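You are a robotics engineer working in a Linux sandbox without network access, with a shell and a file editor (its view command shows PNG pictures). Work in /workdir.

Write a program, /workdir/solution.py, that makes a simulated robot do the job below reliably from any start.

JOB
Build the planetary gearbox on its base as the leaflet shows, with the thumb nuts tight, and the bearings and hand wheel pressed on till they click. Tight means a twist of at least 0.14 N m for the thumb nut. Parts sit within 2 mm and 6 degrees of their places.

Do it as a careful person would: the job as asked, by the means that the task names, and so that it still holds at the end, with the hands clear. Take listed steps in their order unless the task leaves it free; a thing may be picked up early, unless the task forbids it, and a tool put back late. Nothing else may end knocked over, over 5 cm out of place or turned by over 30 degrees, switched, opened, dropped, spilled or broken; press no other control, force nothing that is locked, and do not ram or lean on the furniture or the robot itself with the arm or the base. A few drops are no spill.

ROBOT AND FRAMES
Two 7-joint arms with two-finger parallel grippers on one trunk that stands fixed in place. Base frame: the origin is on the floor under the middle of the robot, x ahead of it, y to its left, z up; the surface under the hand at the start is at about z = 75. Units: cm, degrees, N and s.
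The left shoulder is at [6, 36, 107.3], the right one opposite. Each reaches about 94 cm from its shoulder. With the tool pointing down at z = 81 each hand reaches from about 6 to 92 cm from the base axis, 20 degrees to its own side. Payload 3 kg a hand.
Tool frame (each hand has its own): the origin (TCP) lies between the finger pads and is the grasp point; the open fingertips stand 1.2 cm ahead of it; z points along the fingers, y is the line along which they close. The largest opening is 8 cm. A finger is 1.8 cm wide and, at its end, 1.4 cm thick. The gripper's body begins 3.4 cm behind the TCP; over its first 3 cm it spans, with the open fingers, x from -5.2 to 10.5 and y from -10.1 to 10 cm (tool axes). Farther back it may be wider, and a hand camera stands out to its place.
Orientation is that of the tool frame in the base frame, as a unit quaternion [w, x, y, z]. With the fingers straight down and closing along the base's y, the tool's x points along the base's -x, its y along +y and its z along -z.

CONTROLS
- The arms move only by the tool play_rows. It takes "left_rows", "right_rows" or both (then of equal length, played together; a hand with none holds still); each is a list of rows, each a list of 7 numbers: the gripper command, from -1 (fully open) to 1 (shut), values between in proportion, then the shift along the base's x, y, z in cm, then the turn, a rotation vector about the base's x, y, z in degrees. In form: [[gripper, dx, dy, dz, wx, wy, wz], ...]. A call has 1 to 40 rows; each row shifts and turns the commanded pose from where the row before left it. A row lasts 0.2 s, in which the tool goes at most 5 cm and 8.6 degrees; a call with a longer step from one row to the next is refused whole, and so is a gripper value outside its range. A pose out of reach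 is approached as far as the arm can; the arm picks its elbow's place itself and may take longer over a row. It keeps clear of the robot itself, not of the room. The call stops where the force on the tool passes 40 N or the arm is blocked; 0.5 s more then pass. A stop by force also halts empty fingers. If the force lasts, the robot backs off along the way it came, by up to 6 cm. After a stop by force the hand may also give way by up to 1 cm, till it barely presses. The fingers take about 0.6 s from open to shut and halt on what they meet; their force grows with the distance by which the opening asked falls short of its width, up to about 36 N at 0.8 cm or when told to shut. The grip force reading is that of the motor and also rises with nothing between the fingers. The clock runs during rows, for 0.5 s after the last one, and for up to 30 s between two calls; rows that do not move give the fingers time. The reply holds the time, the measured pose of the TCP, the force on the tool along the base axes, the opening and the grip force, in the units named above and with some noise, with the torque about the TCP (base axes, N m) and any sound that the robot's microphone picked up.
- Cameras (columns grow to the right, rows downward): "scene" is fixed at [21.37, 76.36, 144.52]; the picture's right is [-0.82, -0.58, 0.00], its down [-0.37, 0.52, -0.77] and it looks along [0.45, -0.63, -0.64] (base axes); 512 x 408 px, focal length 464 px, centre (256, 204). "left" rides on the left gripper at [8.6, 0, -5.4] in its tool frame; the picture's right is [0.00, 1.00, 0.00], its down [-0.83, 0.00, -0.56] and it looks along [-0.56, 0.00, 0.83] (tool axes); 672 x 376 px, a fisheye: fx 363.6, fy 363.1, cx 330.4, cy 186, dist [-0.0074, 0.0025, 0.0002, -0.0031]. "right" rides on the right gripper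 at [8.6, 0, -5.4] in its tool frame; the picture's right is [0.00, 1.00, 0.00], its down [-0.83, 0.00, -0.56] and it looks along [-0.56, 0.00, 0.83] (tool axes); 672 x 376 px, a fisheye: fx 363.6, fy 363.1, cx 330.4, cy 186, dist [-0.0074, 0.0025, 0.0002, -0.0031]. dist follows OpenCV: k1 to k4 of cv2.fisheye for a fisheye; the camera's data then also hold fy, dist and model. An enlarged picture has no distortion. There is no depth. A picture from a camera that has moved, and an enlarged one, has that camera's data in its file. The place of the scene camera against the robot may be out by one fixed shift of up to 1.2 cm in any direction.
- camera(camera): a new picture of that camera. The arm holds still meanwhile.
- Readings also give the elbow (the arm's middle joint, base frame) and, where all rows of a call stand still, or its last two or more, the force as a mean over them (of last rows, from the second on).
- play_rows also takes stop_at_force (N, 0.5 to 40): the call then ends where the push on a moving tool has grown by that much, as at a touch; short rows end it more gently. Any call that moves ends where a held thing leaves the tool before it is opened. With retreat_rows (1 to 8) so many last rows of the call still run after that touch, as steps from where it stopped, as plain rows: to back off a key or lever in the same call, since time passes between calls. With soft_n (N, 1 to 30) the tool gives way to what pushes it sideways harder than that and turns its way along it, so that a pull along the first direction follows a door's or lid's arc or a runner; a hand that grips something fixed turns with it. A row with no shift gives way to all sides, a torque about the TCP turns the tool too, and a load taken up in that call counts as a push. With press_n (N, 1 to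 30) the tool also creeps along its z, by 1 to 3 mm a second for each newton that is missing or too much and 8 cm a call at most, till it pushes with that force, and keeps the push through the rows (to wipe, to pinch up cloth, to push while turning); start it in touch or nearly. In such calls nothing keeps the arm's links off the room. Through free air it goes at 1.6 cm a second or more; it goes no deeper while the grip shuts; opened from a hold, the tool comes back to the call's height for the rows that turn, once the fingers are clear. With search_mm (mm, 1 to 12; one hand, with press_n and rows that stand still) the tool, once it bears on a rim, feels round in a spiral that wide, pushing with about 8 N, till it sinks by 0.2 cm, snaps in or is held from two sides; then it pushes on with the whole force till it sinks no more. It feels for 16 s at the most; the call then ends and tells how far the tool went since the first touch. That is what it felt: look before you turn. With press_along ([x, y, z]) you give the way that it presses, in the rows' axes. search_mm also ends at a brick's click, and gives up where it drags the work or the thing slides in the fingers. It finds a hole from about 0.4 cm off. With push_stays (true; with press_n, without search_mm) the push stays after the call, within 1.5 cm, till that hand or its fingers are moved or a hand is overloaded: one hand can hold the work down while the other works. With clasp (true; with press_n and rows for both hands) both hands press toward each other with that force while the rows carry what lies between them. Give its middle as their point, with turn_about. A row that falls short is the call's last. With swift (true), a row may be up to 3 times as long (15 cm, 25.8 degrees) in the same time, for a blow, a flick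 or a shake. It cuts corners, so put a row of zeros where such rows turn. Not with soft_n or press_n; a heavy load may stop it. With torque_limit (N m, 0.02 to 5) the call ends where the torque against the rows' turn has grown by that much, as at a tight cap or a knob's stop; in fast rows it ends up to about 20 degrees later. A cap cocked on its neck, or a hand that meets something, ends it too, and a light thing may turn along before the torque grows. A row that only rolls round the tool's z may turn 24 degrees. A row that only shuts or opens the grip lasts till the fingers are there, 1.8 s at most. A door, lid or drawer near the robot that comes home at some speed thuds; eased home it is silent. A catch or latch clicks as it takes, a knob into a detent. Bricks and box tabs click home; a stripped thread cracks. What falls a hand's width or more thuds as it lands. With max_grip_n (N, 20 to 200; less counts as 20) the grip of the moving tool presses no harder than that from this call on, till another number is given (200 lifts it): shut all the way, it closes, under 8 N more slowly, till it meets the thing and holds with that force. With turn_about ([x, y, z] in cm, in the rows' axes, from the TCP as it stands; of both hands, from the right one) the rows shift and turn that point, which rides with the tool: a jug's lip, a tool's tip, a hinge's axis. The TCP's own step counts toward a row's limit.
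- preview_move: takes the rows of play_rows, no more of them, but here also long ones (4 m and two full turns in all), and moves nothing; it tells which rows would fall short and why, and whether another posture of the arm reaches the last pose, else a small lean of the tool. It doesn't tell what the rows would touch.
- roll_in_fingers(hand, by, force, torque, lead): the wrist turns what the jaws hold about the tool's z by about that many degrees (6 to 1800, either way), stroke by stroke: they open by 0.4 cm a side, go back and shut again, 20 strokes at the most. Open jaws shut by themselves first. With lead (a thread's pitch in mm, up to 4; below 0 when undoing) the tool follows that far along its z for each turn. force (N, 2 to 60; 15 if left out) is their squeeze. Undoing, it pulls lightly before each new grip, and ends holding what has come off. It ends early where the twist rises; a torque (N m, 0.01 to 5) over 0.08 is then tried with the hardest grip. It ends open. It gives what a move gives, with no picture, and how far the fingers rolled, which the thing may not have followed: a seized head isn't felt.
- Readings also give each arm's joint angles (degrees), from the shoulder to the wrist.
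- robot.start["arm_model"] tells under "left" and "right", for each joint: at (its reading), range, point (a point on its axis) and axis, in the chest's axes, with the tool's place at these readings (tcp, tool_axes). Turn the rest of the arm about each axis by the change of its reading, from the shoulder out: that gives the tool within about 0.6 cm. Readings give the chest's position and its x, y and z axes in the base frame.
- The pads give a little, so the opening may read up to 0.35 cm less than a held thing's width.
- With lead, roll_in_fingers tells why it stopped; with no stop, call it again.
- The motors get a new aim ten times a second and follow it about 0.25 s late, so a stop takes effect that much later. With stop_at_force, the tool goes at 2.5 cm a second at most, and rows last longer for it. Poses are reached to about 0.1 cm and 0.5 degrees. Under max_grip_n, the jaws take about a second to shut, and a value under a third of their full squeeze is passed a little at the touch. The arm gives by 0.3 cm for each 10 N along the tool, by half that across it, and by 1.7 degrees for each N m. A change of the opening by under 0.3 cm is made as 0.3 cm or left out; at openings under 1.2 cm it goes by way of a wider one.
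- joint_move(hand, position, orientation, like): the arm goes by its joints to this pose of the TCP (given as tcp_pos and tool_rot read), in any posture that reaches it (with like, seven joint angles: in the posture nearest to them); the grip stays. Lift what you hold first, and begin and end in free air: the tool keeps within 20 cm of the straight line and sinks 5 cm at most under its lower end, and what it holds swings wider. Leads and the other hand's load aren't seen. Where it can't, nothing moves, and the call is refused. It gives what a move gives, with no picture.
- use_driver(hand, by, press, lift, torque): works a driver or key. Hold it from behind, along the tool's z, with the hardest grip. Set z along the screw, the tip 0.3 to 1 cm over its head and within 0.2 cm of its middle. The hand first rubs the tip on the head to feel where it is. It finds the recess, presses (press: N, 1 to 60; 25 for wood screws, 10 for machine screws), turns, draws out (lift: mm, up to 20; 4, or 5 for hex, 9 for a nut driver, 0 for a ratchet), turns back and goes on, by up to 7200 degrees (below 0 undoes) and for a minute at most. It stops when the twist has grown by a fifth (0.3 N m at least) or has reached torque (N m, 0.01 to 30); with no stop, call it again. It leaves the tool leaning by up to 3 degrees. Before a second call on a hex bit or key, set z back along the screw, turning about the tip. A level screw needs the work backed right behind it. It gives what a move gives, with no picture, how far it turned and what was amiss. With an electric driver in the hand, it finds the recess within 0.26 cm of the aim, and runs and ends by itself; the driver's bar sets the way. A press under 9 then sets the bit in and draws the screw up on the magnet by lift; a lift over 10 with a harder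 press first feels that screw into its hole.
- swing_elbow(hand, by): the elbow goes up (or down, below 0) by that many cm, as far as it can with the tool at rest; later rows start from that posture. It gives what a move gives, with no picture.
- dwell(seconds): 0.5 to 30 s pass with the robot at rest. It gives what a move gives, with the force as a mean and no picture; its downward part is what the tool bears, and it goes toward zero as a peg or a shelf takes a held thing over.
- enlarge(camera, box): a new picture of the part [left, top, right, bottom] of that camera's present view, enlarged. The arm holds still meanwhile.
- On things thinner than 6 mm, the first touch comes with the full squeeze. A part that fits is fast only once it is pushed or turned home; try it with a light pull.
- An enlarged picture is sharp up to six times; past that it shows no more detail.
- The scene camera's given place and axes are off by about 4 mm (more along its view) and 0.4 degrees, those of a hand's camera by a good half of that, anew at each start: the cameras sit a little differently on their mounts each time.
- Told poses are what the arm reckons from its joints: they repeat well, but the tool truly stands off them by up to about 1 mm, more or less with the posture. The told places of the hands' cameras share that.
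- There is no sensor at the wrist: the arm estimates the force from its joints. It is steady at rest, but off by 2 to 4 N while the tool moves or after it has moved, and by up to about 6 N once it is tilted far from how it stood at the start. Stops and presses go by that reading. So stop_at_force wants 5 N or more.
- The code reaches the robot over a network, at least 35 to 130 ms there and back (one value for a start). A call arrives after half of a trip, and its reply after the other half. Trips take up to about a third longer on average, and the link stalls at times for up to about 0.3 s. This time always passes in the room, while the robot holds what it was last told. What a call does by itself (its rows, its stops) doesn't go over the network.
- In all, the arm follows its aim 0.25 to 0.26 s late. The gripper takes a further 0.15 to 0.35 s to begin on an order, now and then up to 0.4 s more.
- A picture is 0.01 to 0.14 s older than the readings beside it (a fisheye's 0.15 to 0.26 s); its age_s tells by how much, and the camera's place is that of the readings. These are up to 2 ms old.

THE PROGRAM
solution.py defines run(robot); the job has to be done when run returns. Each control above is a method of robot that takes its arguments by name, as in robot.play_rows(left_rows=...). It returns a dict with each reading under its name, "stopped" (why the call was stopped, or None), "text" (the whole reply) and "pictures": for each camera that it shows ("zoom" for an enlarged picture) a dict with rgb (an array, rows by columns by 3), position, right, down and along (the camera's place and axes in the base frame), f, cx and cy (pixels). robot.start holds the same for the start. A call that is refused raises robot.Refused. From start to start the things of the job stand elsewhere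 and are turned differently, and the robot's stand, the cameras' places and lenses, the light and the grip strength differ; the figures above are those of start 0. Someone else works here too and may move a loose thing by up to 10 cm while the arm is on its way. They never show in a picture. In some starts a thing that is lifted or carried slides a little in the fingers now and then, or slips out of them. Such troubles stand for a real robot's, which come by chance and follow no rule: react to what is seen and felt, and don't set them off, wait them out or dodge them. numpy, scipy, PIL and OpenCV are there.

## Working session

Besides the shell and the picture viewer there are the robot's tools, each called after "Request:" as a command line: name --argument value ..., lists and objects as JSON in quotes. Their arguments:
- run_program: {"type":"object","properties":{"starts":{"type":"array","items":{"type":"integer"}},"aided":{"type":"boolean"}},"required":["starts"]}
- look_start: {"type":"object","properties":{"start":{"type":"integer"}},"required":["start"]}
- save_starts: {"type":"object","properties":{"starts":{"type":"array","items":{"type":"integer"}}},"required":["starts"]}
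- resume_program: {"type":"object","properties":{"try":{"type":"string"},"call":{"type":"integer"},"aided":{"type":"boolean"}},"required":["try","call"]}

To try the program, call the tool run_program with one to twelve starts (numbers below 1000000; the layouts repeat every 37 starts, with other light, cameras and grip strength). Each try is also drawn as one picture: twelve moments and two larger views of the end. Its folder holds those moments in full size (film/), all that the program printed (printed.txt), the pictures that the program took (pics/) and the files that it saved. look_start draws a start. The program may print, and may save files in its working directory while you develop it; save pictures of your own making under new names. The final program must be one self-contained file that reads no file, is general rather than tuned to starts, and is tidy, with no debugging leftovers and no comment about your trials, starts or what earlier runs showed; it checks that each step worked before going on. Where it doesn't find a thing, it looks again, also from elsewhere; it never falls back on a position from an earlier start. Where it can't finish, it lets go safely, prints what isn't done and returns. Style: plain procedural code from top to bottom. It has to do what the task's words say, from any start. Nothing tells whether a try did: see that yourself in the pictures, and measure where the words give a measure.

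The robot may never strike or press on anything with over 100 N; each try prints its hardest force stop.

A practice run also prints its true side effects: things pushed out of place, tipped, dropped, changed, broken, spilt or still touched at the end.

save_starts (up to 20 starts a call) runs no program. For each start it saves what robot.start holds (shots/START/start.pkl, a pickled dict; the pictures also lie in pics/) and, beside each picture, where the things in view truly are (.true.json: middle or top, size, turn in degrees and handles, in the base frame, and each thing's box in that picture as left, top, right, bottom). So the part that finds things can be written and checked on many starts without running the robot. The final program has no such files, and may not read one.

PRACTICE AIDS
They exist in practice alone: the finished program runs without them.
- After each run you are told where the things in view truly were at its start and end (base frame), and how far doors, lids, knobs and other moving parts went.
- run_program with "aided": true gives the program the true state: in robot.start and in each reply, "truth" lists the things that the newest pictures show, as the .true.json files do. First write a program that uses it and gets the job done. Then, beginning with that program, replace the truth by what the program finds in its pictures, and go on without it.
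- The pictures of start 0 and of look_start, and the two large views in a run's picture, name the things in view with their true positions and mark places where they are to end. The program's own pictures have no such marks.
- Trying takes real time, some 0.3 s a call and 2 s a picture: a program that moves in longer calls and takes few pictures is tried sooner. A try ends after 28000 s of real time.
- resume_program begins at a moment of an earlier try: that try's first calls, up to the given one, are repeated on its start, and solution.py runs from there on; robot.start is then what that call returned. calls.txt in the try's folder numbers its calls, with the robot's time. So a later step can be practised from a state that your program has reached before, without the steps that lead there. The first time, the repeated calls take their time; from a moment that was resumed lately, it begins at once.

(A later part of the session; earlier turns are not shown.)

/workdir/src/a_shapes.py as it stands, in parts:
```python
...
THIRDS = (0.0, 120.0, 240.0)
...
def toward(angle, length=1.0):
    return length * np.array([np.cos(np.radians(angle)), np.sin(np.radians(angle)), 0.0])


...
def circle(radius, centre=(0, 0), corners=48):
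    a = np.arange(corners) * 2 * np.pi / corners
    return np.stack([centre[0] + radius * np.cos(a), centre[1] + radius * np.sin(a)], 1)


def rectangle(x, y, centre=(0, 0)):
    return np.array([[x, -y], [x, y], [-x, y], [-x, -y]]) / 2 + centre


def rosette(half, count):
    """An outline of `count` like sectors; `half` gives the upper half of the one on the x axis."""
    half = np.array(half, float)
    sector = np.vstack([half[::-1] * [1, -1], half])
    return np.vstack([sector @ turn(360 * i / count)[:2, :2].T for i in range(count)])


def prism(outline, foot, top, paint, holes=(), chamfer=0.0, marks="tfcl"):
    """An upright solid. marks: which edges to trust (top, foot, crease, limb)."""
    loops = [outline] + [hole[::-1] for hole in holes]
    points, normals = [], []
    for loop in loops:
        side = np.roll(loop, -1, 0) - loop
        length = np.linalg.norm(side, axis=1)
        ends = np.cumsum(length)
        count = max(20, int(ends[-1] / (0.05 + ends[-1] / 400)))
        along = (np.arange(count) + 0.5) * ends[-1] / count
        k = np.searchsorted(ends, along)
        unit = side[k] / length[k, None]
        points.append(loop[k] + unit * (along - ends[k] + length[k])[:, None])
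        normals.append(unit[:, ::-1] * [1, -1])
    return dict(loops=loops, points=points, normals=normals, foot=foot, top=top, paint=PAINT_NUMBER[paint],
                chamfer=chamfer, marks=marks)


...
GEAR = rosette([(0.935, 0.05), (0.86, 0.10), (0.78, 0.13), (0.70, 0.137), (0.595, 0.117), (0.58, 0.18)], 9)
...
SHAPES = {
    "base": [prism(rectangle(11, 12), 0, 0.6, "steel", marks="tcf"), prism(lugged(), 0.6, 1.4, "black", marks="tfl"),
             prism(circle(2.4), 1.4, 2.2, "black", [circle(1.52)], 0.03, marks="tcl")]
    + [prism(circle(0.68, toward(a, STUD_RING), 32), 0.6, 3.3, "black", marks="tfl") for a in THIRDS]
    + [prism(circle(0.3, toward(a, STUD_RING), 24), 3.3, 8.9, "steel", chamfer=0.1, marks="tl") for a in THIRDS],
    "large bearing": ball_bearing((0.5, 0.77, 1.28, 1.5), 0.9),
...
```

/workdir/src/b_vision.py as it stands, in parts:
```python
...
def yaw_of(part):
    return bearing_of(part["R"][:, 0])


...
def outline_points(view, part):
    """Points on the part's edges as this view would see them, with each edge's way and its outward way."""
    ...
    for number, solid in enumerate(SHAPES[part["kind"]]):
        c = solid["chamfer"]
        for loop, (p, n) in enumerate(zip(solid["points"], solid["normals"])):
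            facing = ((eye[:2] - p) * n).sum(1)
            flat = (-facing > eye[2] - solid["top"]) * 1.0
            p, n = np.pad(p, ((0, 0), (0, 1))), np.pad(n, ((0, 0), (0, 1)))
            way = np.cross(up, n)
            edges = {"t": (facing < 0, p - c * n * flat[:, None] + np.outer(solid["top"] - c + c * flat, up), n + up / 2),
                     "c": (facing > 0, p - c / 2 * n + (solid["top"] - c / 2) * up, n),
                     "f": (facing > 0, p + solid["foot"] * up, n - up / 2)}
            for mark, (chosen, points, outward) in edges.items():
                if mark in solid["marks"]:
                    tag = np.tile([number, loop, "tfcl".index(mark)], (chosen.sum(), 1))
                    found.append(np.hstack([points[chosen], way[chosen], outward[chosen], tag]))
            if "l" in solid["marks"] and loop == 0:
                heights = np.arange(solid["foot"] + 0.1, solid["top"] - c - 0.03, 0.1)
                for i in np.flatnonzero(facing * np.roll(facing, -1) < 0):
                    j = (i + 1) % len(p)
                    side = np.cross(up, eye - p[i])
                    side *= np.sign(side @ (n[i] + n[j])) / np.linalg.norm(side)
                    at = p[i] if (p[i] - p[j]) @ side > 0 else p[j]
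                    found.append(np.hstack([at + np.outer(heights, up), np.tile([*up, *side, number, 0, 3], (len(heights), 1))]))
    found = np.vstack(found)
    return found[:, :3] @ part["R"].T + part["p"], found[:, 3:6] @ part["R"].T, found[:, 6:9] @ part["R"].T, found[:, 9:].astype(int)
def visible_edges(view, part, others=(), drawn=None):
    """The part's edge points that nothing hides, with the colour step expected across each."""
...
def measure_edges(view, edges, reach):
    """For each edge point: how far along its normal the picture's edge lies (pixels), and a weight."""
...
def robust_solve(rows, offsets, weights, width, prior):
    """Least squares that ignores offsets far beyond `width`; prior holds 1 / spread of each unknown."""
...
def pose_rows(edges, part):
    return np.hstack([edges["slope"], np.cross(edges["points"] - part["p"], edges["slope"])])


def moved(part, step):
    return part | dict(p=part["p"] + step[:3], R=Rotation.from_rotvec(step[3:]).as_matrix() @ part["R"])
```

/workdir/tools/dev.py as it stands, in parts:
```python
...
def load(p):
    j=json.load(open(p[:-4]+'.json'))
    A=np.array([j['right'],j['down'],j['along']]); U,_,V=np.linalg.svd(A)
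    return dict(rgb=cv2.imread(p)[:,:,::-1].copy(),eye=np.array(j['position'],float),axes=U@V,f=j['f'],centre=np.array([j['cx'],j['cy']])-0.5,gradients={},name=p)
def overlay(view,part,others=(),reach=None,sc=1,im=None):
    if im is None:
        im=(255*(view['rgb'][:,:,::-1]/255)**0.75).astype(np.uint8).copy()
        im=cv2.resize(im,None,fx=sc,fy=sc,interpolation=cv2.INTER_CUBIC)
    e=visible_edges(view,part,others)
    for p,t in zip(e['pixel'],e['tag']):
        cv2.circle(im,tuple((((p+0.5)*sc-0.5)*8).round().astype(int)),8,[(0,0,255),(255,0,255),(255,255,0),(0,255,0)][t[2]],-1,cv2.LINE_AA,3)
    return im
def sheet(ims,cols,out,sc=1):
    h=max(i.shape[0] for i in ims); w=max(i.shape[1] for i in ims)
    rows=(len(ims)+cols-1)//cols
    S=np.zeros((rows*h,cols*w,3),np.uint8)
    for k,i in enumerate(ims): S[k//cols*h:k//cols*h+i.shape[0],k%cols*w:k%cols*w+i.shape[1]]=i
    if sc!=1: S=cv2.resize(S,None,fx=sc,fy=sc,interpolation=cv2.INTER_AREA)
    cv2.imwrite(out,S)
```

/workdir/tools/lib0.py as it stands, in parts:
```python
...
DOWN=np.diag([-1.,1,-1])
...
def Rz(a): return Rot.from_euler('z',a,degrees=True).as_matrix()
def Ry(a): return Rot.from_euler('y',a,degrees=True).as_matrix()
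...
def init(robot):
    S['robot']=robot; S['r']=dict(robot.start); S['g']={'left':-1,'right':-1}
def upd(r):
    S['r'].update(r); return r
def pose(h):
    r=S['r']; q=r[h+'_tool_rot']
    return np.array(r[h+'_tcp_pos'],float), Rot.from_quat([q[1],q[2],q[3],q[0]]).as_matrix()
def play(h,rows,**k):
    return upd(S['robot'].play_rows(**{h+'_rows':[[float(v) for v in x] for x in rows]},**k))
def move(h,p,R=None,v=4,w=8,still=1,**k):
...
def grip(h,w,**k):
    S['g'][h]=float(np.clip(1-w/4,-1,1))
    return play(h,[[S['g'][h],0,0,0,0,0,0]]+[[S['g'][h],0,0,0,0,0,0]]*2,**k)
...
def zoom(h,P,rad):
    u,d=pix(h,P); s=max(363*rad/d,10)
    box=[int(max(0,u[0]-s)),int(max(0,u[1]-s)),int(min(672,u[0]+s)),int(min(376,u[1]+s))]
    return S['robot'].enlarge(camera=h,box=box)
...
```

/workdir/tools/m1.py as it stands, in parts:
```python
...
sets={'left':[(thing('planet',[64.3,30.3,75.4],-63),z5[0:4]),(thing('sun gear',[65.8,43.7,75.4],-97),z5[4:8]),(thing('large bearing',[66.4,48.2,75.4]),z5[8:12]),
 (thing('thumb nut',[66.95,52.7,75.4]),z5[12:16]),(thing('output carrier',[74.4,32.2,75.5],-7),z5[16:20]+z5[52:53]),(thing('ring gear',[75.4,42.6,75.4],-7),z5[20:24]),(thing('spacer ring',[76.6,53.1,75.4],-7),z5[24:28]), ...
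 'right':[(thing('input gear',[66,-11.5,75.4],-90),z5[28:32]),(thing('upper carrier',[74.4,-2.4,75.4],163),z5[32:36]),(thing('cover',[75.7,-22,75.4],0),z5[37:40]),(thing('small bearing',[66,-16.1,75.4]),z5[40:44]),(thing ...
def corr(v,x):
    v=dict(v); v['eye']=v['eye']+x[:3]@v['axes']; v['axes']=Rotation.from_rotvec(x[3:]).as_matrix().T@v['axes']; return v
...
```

View /workdir/tmp/a.png

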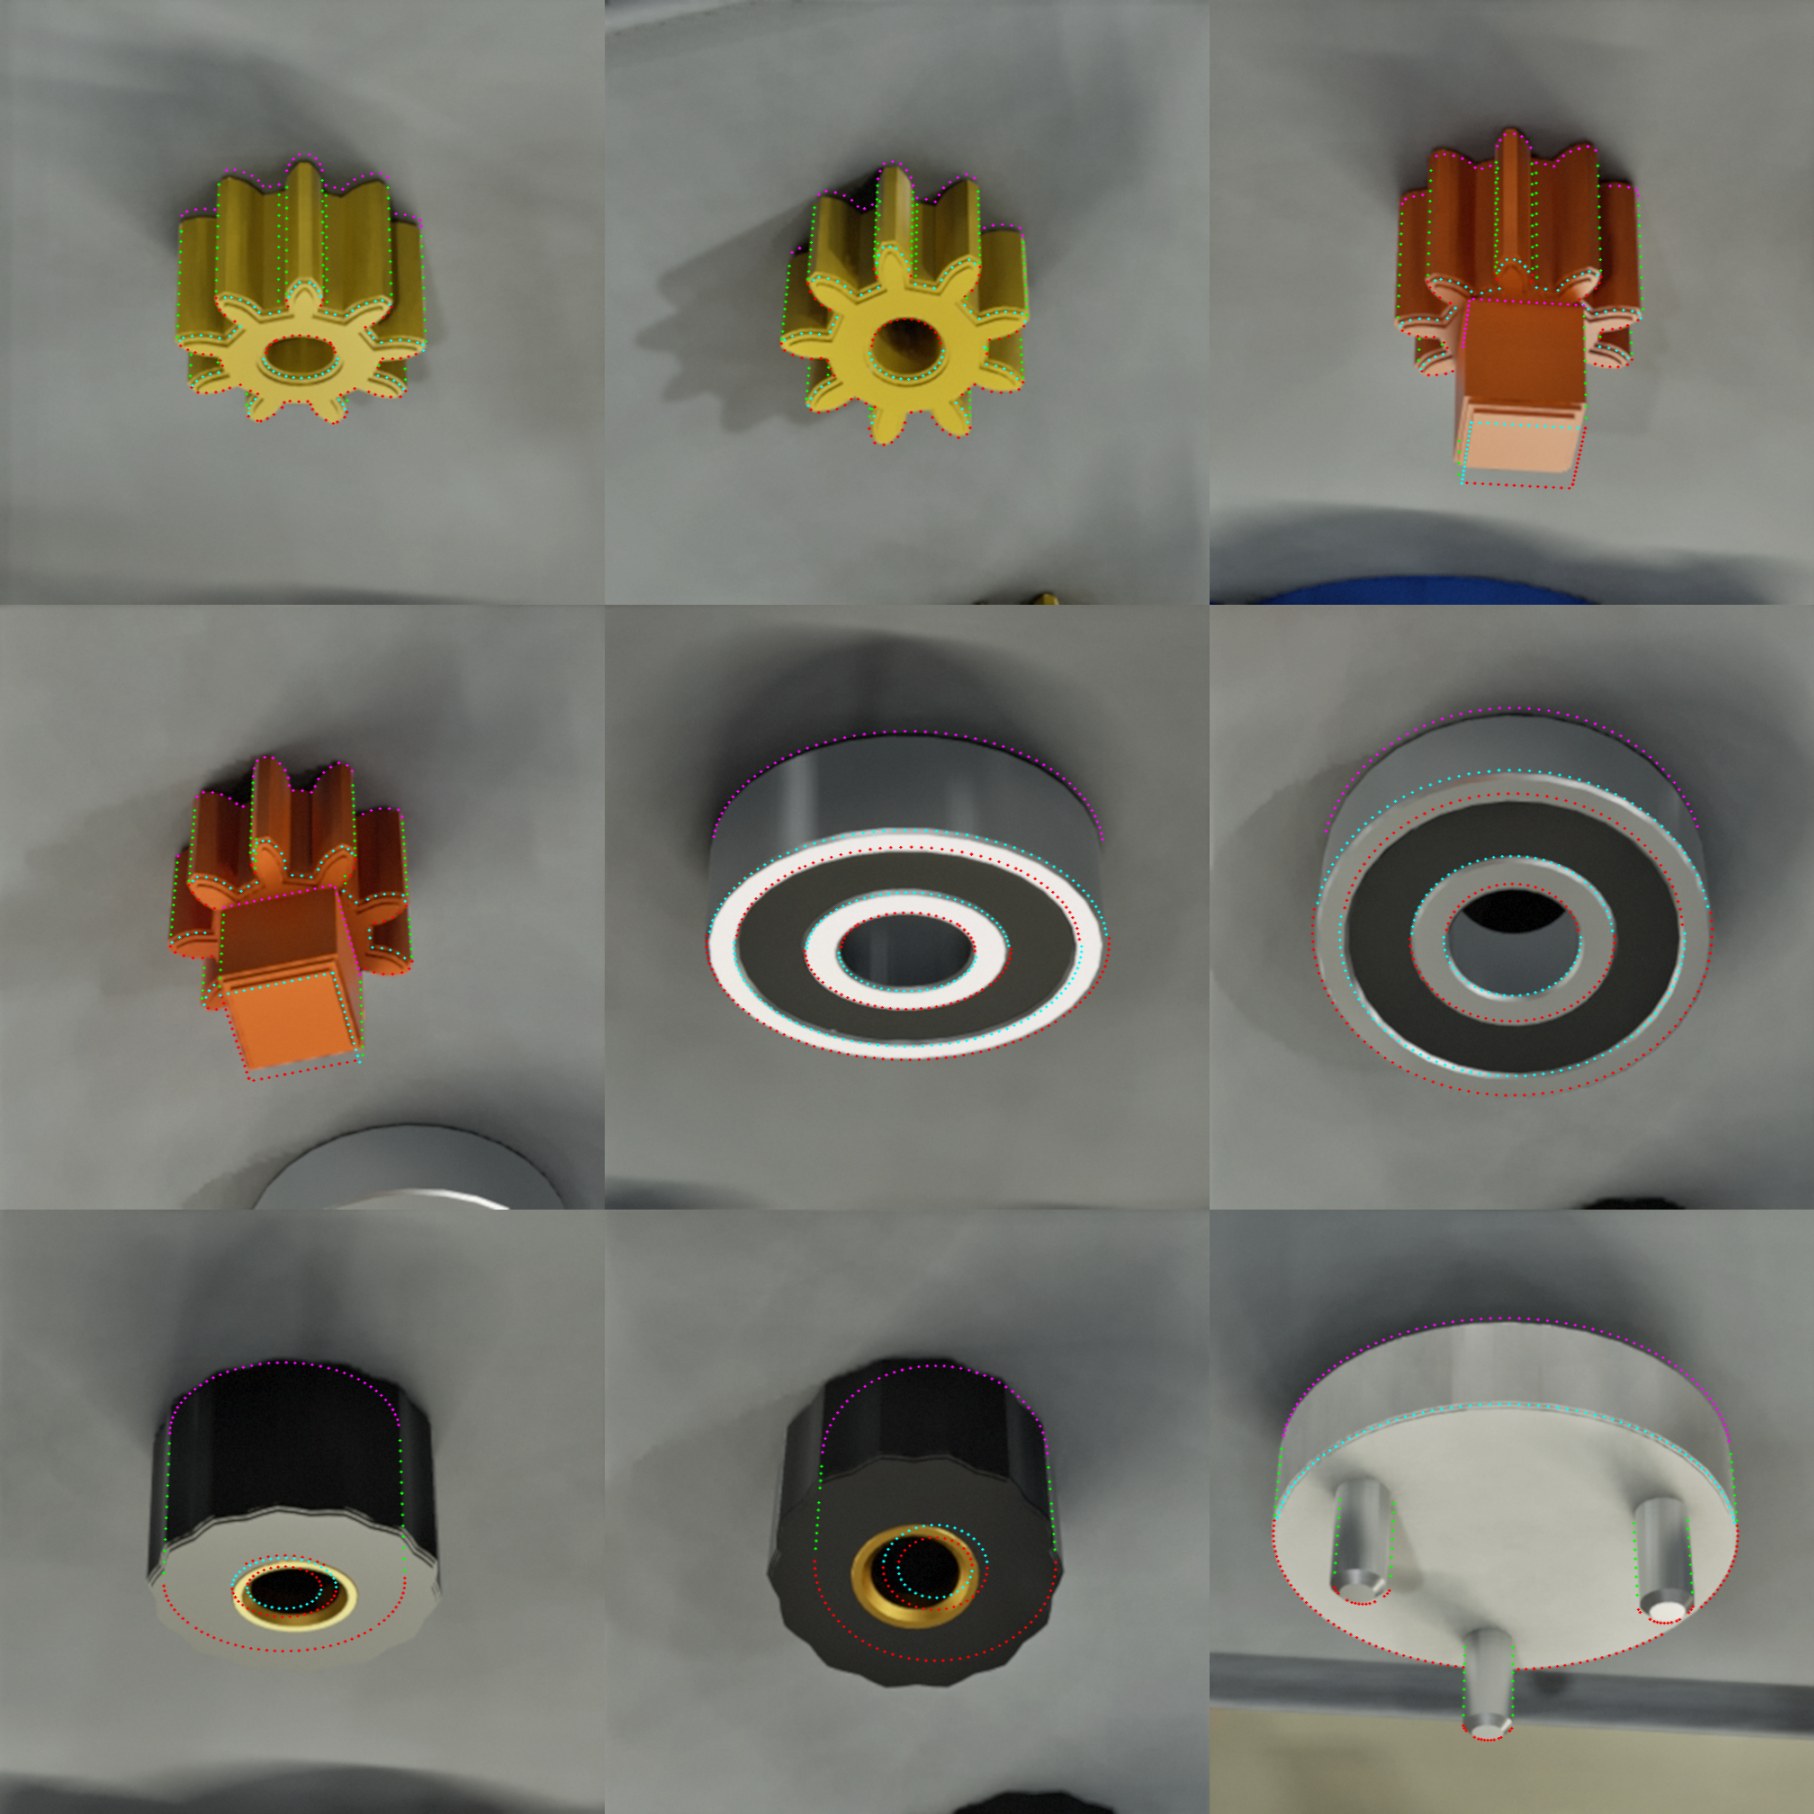

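View /workdir/tmp/c.png

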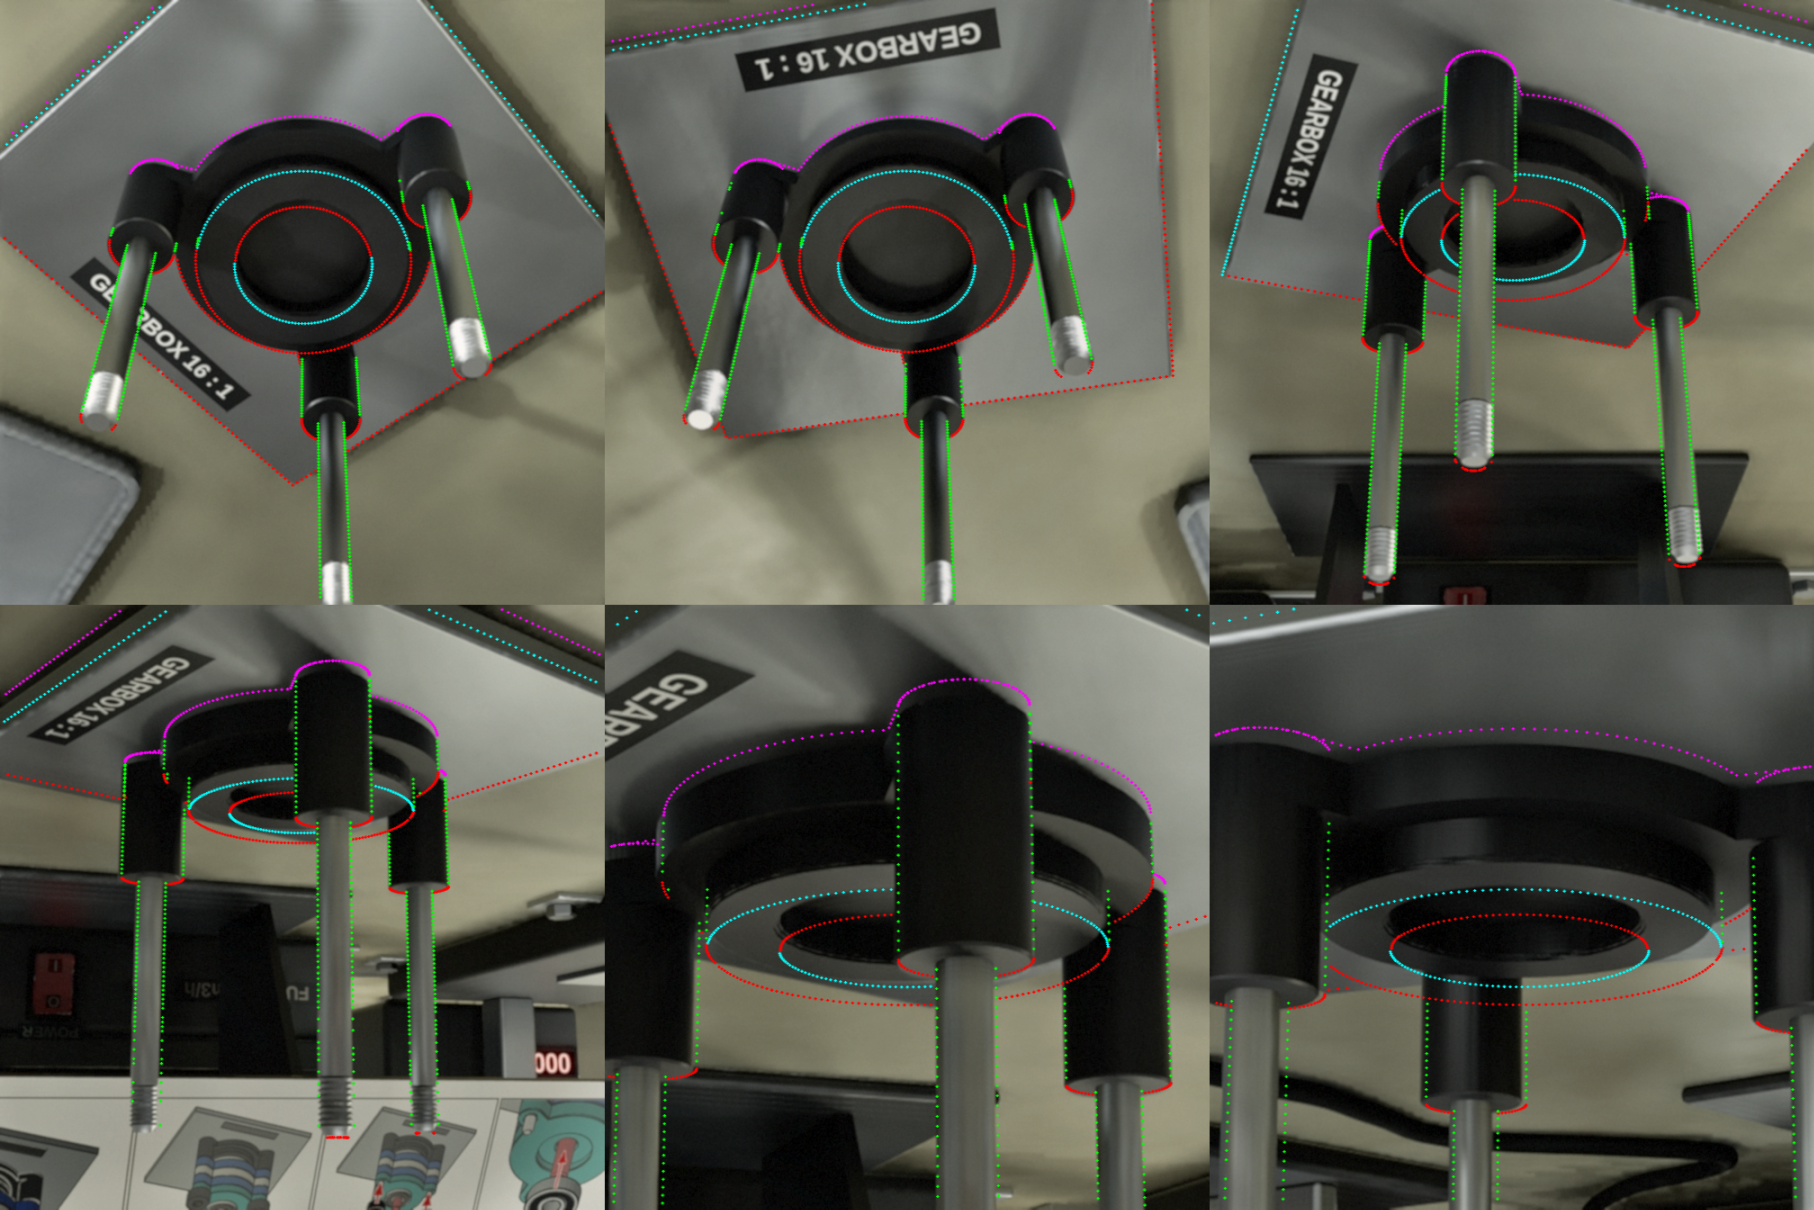

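```bash
cd /workdir; python3 - <<'E'
import re
s=open('src/b_vision.py').read()
s=s.replace('''"c": (facing > 0, p - c / 2 * n + (solid["top"] - c / 2) * up, n),
                     "f": (facing > 0, p + solid["foot"] * up, n - up / 2)}''','''"c": (facing > 0, p + (solid["top"] - c) * up, n),
                     "f": (facing > 0, p + (solid["foot"] + solid["relief"]) * up, n - up / 2)}''')
s=s.replace('np.arange(solid["foot"] + 0.1,','np.arange(solid["foot"] + 0.12,')
open('src/b_vision.py','w').write(s)
s=open('src/a_shapes.py').read()
s=s.replace('chamfer=0.0, marks="tfcl"):','chamfer=0.0, marks="tfcl", relief=0.0):').replace('chamfer=chamfer, marks=marks)','chamfer=chamfer, marks=marks, relief=relief)')
open('src/a_shapes.py','w').write(s)
E
cat > tools/m2.py <<'E'
exec(open('/workdir/tools/m1.py').read().split('ims=[]')[0])
from scipy.spatial import cKDTree
def lug(q):
    cap = [(q['SR'] + q['lug'] * np.cos(a), q['lug'] * np.sin(a)) for a in np.radians(np.arange(7.5, 90, 15))]
    arc = [(q['R'] * np.cos(a), q['R'] * np.sin(a)) for a in np.linspace(np.arcsin(q['lug'] / q['R']), np.radians(57.5), 10)]
    return rosette(cap + arc, 3)
def holes(q): return [circle(q['hole'], toward(a, q['SR']), 24) for a in THIRDS]
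def gear(q): return rosette([(q['tip'], q['w0']), (0.86, q['w1']), (0.78, q['w2']), (0.70, q['w3']), (q['root'], q['w4']), (q['root']*0.975, 0.18)], 9)
G=dict(tip=0.935,w0=0.05,w1=0.1,w2=0.13,w3=0.137,w4=0.117,root=0.595)
def pn(q,f): return [prism(circle(q['pr'], toward(a, q['PR']), 24), f, q['pt'], "steel", chamfer=0.08, marks="tl") for a in THIRDS]
def bb(q):
    bore, inner, seal, outer = [circle(q[r]) for r in ('bore','inner','seal','outer')]
    return [prism(outer, 0, q['h'], "steel", [seal], 0.03, "tfc",0.03), prism(inner, 0, q['h'], "steel", [bore], 0.03, "tc"),prism(seal, 0, q['h'] - 0.05, "black", [inner], marks="")]
LG=dict(SR=3.55,lug=0.68,R=2.93,hole=0.32)
B={
'planet':(G|dict(h=1.2,c=0.05,bore=0.26),lambda q:[prism(gear(q),0,q['h'],'yellow',[circle(q['bore'],corners=24)],q['c'],relief=0.04)]),
'sun gear':(dict(h=1.25,s=0.85,H=2.2,c=0.06),lambda q:[prism(GEAR,0,q['h'],'orange',chamfer=0.05,relief=0.04),prism(rectangle(q['s'],q['s']),q['h'],q['H'],'orange',chamfer=q['c'])]),
'input gear':(dict(h=1.25,r=0.45,H=4.1),lambda q:[prism(GEAR,0,q['h'],'red',chamfer=0.05,relief=0.04),prism(circle(q['r']),q['h'],q['H'],'red',chamfer=0.1,marks='tl')]),
'large bearing':(dict(bore=0.5,inner=0.77,seal=1.25,outer=1.5,h=0.9),bb),
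'small bearing':(dict(bore=0.45,inner=0.72,seal=1.18,outer=1.4,h=0.9),bb),
'thumb nut':(dict(R=1.0,h=1.45,br=0.44,bore=0.3),lambda q:[prism(circle(q['R']),0,q['h'],'black',[circle(q['br'])],0.03,'tfl'),prism(circle(q['br']),0,q['h'],'brass',[circle(q['bore'])],marks='tc')]),
'output carrier':(dict(R=2.23,h=1.8,pr=0.25,PR=1.575,pt=2.9,c=0.04),lambda q:[prism(circle(q['R'],corners=64),0.8,q['h'],'white',chamfer=q['c'])]+pn(q,q['h'])),
'upper carrier':(dict(R=2.23,h=1.0,pr=0.25,PR=1.575,pt=2.1,s=0.9,c=0.04),lambda q:[prism(circle(q['R'],corners=64),0,q['h'],'green',[rectangle(q['s'],q['s'])],chamfer=q['c'],relief=0.04)]+pn(q,q['h'])),
'ring gear':(LG|dict(h=1.2,c=0.05,r0=2.61,w0=0.055,w1=0.11,w2=0.165,w3=0.2,r3=2.19),lambda q:[prism(lug(q),0,q['h'],'blue',[rosette([(q['r0'],q['w0']),(2.47,q['w1']),(2.34,q['w2']),(q['r3'],q['w3'])],27)]+holes(q),q['c'],relief=0.04)]),
'spacer ring':(LG|dict(h=1.1,c=0.04,ri=2.6),lambda q:[prism(lug(q),0,q['h'],'white',[circle(q['ri'],corners=64)]+holes(q),q['c'],relief=0.04)]),
'cover':(LG|dict(h=1.0,c=0.04,ri=1.42,fl=0.35,bore=0.55),lambda q:[prism(lug(q),0,q['h'],'teal',[circle(q['ri'])]+holes(q),q['c'],relief=0.04),prism(circle(q['ri']),0,q['fl'],'teal',[circle(q['bore'])],marks='tc')]),
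'hand wheel':(dict(R=1.38,h=2.0),lambda q:[prism(circle(q['R']),0,q['h'],'purple',chamfer=0.03)]),
'base':(LG|dict(px=11,py=12,ox=0.0,oy=0.0,ph=0.7,h1=1.3,R2=2.35,h2=1.95,seat=1.5,h3=3.28,sr=0.28,H=8.85),lambda q:[prism(rectangle(q['px'],q['py'],(q['ox'],q['oy'])),0,q['ph'],'steel',marks='tcf'),prism(lug(q),q['ph'],q['h1'],'black',marks='tfcl'),
   prism(circle(q['R2']),q['h1'],q['h2'],'black',[circle(q['seat'])],0.03,marks='tcl')]+[prism(circle(q['lug'],toward(a,q['SR']),32),q['ph'],q['h3'],'black',marks='tfcl') for a in THIRDS]+[prism(circle(q['sr'],toward(a,q['SR']),24),q['h3'],q['H'],'steel',chamfer=0.1,marks='tl') for a in THIRDS]),
}
cams={'left':np.array([0.127,-0.097,-0.011,*np.radians([0.341,-0.122,-0.081])]),'right':np.array([-0.019,0.03,-0.131,*np.radians([-0.241,0.368,-0.072])])}
P0={'thumb nut':[66.9,52.66,75.4],'ring gear':[74.855,42.72,75.4],'spacer ring':[76.04,53.135,75.4],'cover':[74.99,-21.94,75.5],'hand wheel':[66.02,-25.06,75.4],'small bearing':[66.06,-15.92,75.4]}
ims=[]
for h,S in sets.items():
  for p,fs in S:
    k=p['kind']
    if len(sys.argv)>1 and k not in sys.argv[1:]: continue
    if k in P0: p['p']=np.array(P0[k])
    q,b=B[k]; names=list(q); vs=[corr(load(f),cams[h]) for f in fs]; nv=len(vs); sh=np.zeros((nv,3)); nq=len(names)
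    for reach in ((0.7,0.6,0.5,0.4) if k=='base' else ())+(0.25,0.2,0.15,0.1,0.1,0.07,0.05,0.05,0.04,0.04):
        shapes=[b(q|{n:q[n]+0.005}) for n in names]; base=b(q)
        R=[];D=[];W=[]
        for i,v in enumerate(vs):
            pp=p|dict(p=p['p']+sh[i]); SHAPES[k]=base
            e=visible_edges(v,pp); d,w=measure_edges(v,e,reach)
            J=np.zeros((len(d),6+nq+3*nv)); J[:,:6]=pose_rows(e,pp); J[:,6+nq+3*i:9+nq+3*i]=e['slope']
            for j,s in enumerate(shapes):
                SHAPES[k]=s; P,_,_,T=outline_points(v,pp)
                _,ix=cKDTree(np.hstack([P,T*100])).query(np.hstack([e['points'],e['tag']*100]))
                J[:,6+j]=np.clip(((P[ix]-e['points'])*e['slope']).sum(1)/0.005,-1.3*e['scale'],1.3*e['scale'])
            R.append(J/e['scale']);D.append(d/e['scale']);W.append(w)
        s,I=robust_solve(np.vstack(R),np.concatenate(D),np.concatenate(W),max(0.012,reach/3),np.array([.1,.1,.1,1e5,1e5,1]+[8]*nq+[50]*(3*nv)))
        p=moved(p,s[:6]); sh+=s[6+nq:].reshape(-1,3); m=sh.mean(0); sh-=m; p['p']+=m
        for j,n in enumerate(names): q[n]+=s[6+j]
    SHAPES[k]=b(q)
    print(k,p['p'].round(3),round(yaw_of(p),2),' '.join(f'{n}={q[n]:.3f}' for n in names),'shift',np.abs(sh).max(0).round(3))
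    ims+=[overlay(vs[i],p|dict(p=p['p']+sh[i])) for i in ((1,2) if k!='base' else (2,6,9,10,11,13))]
sheet(ims,6,'/workdir/tmp/a.png',0.5)
E
time python3 tools/m2.py
```

```text
planet [64.349 30.341 75.415] -62.54 tip=0.940 w0=0.061 w1=0.097 w2=0.131 w3=0.136 w4=0.135 root=0.601 h=1.213 c=0.123 bore=0.258 shift [0.009 0.006 0.004]
sun gear [65.901 43.738 75.431] -96.51 h=1.266 s=0.881 H=2.251 c=0.112 shift [0.025 0.016 0.006]
large bearing [66.417 48.209 75.377] 0.98 bore=0.485 inner=0.774 seal=1.242 outer=1.481 h=0.888 shift [0.01  0.02  0.034]
thumb nut [66.941 52.693 75.404] 1.16 R=1.056 h=1.391 br=0.468 bore=0.327 shift [0.015 0.008 0.005]
output carrier [74.436 32.192 75.519] -6.66 R=2.234 h=1.758 pr=0.248 PR=1.604 pt=2.841 c=0.054 shift [0.028 0.054 0.014]
ring gear [74.856 42.703 75.433] -6.6 SR=3.564 lug=0.693 R=2.950 hole=0.315 h=1.179 c=0.109 r0=2.597 w0=0.071 w1=0.112 w2=0.175 w3=0.179 r3=2.286 shift [0.025 0.018 0.045]
spacer ring [76.048 53.13  75.421] -6.57 SR=3.559 lug=0.692 R=2.947 hole=0.328 h=1.115 c=0.064 ri=2.600 shift [0.02  0.007 0.024]
base [81.656 14.003 75.141] 70.17 SR=3.576 lug=0.681 R=2.948 hole=0.320 px=10.805 py=11.837 ox=0.004 oy=0.022 ph=0.639 h1=1.228 R2=2.370 h2=1.724 seat=1.504 h3=3.167 sr=0.289 H=8.729 shift [0.065 0.062 0.063]
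input gear [ 65.993 -11.421  75.607] -89.96 h=1.145 r=0.479 H=4.095 shift [0.027 0.015 0.004]
upper carrier [74.397 -2.336 75.566] 162.85 R=2.238 h=1.061 pr=0.249 PR=1.618 pt=2.071 s=0.954 c=0.149 shift [0.029 0.023 0.02 ]
cover [ 74.997 -21.952  75.567] 0.31 SR=3.589 lug=0.697 R=2.970 hole=0.326 h=1.064 c=0.186 ri=1.503 fl=0.474 bore=0.641 shift [0.022 0.02  0.025]
small bearing [ 66.011 -15.936  75.095] 0.44 bore=0.494 inner=0.780 seal=1.258 outer=1.251 h=1.328 shift [0.005 0.013 0.03 ]
hand wheel [ 65.998 -24.925  75.589] -13.52 R=1.476 h=1.744 shift [0.02  0.016 0.005]
real	1m11.620s
user	1m16.786s
sys	0m0.980s
```

View /workdir/tmp/a.png

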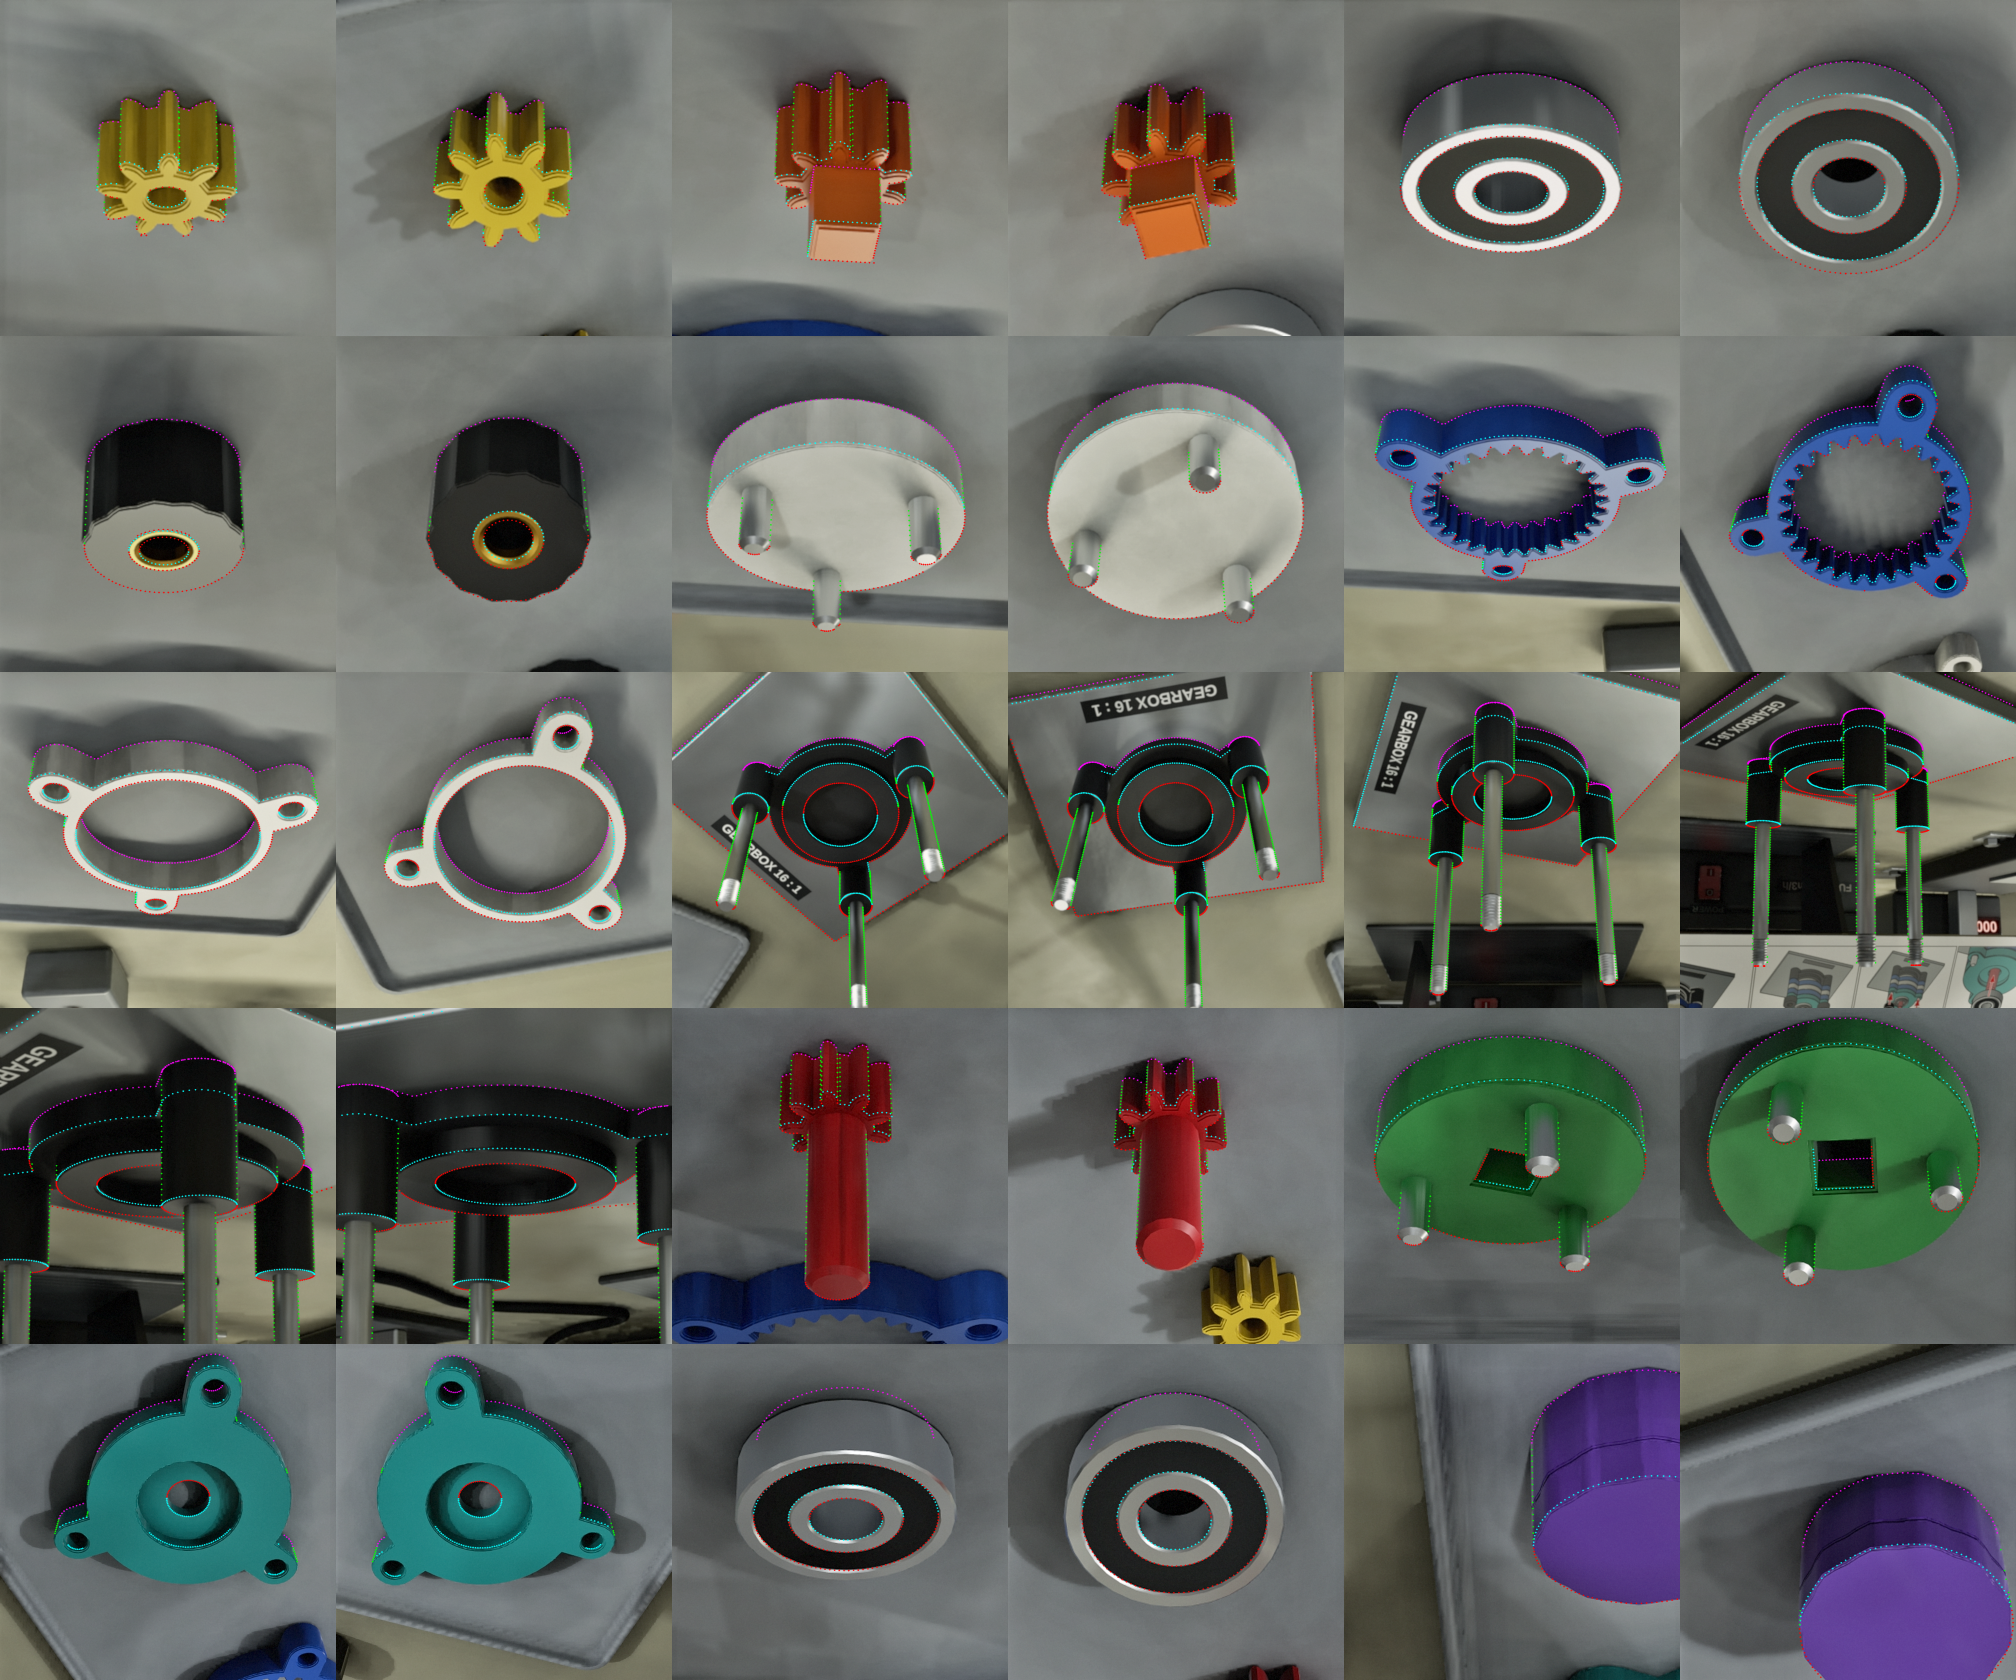

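```bash
cd /workdir; cat > tools/e3.py <<'E'
def run(robot):
    init(robot); h='left'
    def st(tag,r): print(tag,r['left_tcp_pos'],r['left_tool_rot'],'F',r['left_wrist_force'],'M',r['left_moment'],'w',r['left_gripper_width'],r['stopped'],'t',r['time_s'])
    st('go',move(h,[70,14,90],Rz(10)@DOWN))
    for i in range(2): st('dwell',upd(robot.dwell(seconds=0.5)))
    for d in ([0,0,0],[0.02,0,0],[0.02,0,0],[0.02,0,0],[-0.02,0,0],[-0.02,0,0],[0,0.05,0],[0,-0.05,0],[0,0,-0.05],[0,0,0.05],[0,0,-2],[0,0,2],[3,0,0],[-3,0,0],[0,3,0],[0,-3,0]):
        st(str(d),play(h,[[-1,*d,0,0,0],[-1,0,0,0,0,0,0]]))
    for w in (0.3,0.3,0.3,-0.3,-0.3): st('rot',play(h,[[-1,0,0,0,0,0,w],[-1,0,0,0,0,0,0]]))
    C=np.array([81.66,14.0,0]); u=np.array([np.cos(np.radians(190.17)),np.sin(np.radians(190.17)),0]); stud=C+3.6*u
    for s in (0,1.6,1.9,2.1,2.3,2.5,3.0):
        P=stud+s*u
        move(h,P+[0,0,82],Rz(10)@DOWN); move(h,P+[0,0,82],Rz(10)@DOWN)
        r=move(h,P+[0,0,77.5],v=0.2,stop_at_force=5,still=0); st(f'outside s={s}',r)
        if s==0: print(r['text'])
        p,_=pose(h); move(h,[p[0],p[1],82])
    move(h,[74,14,88])
    grip(h,3.0)
    for tilt,s in ((0,0),(0,0.5),(0,0.7),(0,0.9),(0,1.1),(0,1.3),(8,0),(11,0),(14,0),(17,0)):
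        R=Rz(10.17)@Ry(-tilt)@DOWN
        P=C+s*u
        move(h,P+[0,0,86],R); move(h,P+[0,0,82],R); move(h,P+[0,0,82],R)
        r=move(h,P+[0,0,77.3],v=0.2,stop_at_force=5,still=0); st(f'inside tilt={tilt} s={s}',r)
        p,_=pose(h); move(h,[p[0],p[1],86])
    move(h,C+[0,0,88],Rz(10)@DOWN)
    zoom(h,C+[0,0,78],5)
    move(h,stud+[0,0,88]); move(h,stud+[0,0,82]); r=grip(h,0); st('stud grip',r); print(r['text'])
    for i in range(4): st('pull',play(h,[[1,-0.5,0,0,0,0,0]]*4))
    st('dwell',upd(robot.dwell(seconds=0.5)))
    grip(h,4); p,_=pose(h); move(h,p+[0,0,10]); robot.camera(camera='left')
E
cat tools/lib0.py tools/e3.py > solution.py
```

```text
(no output)
```

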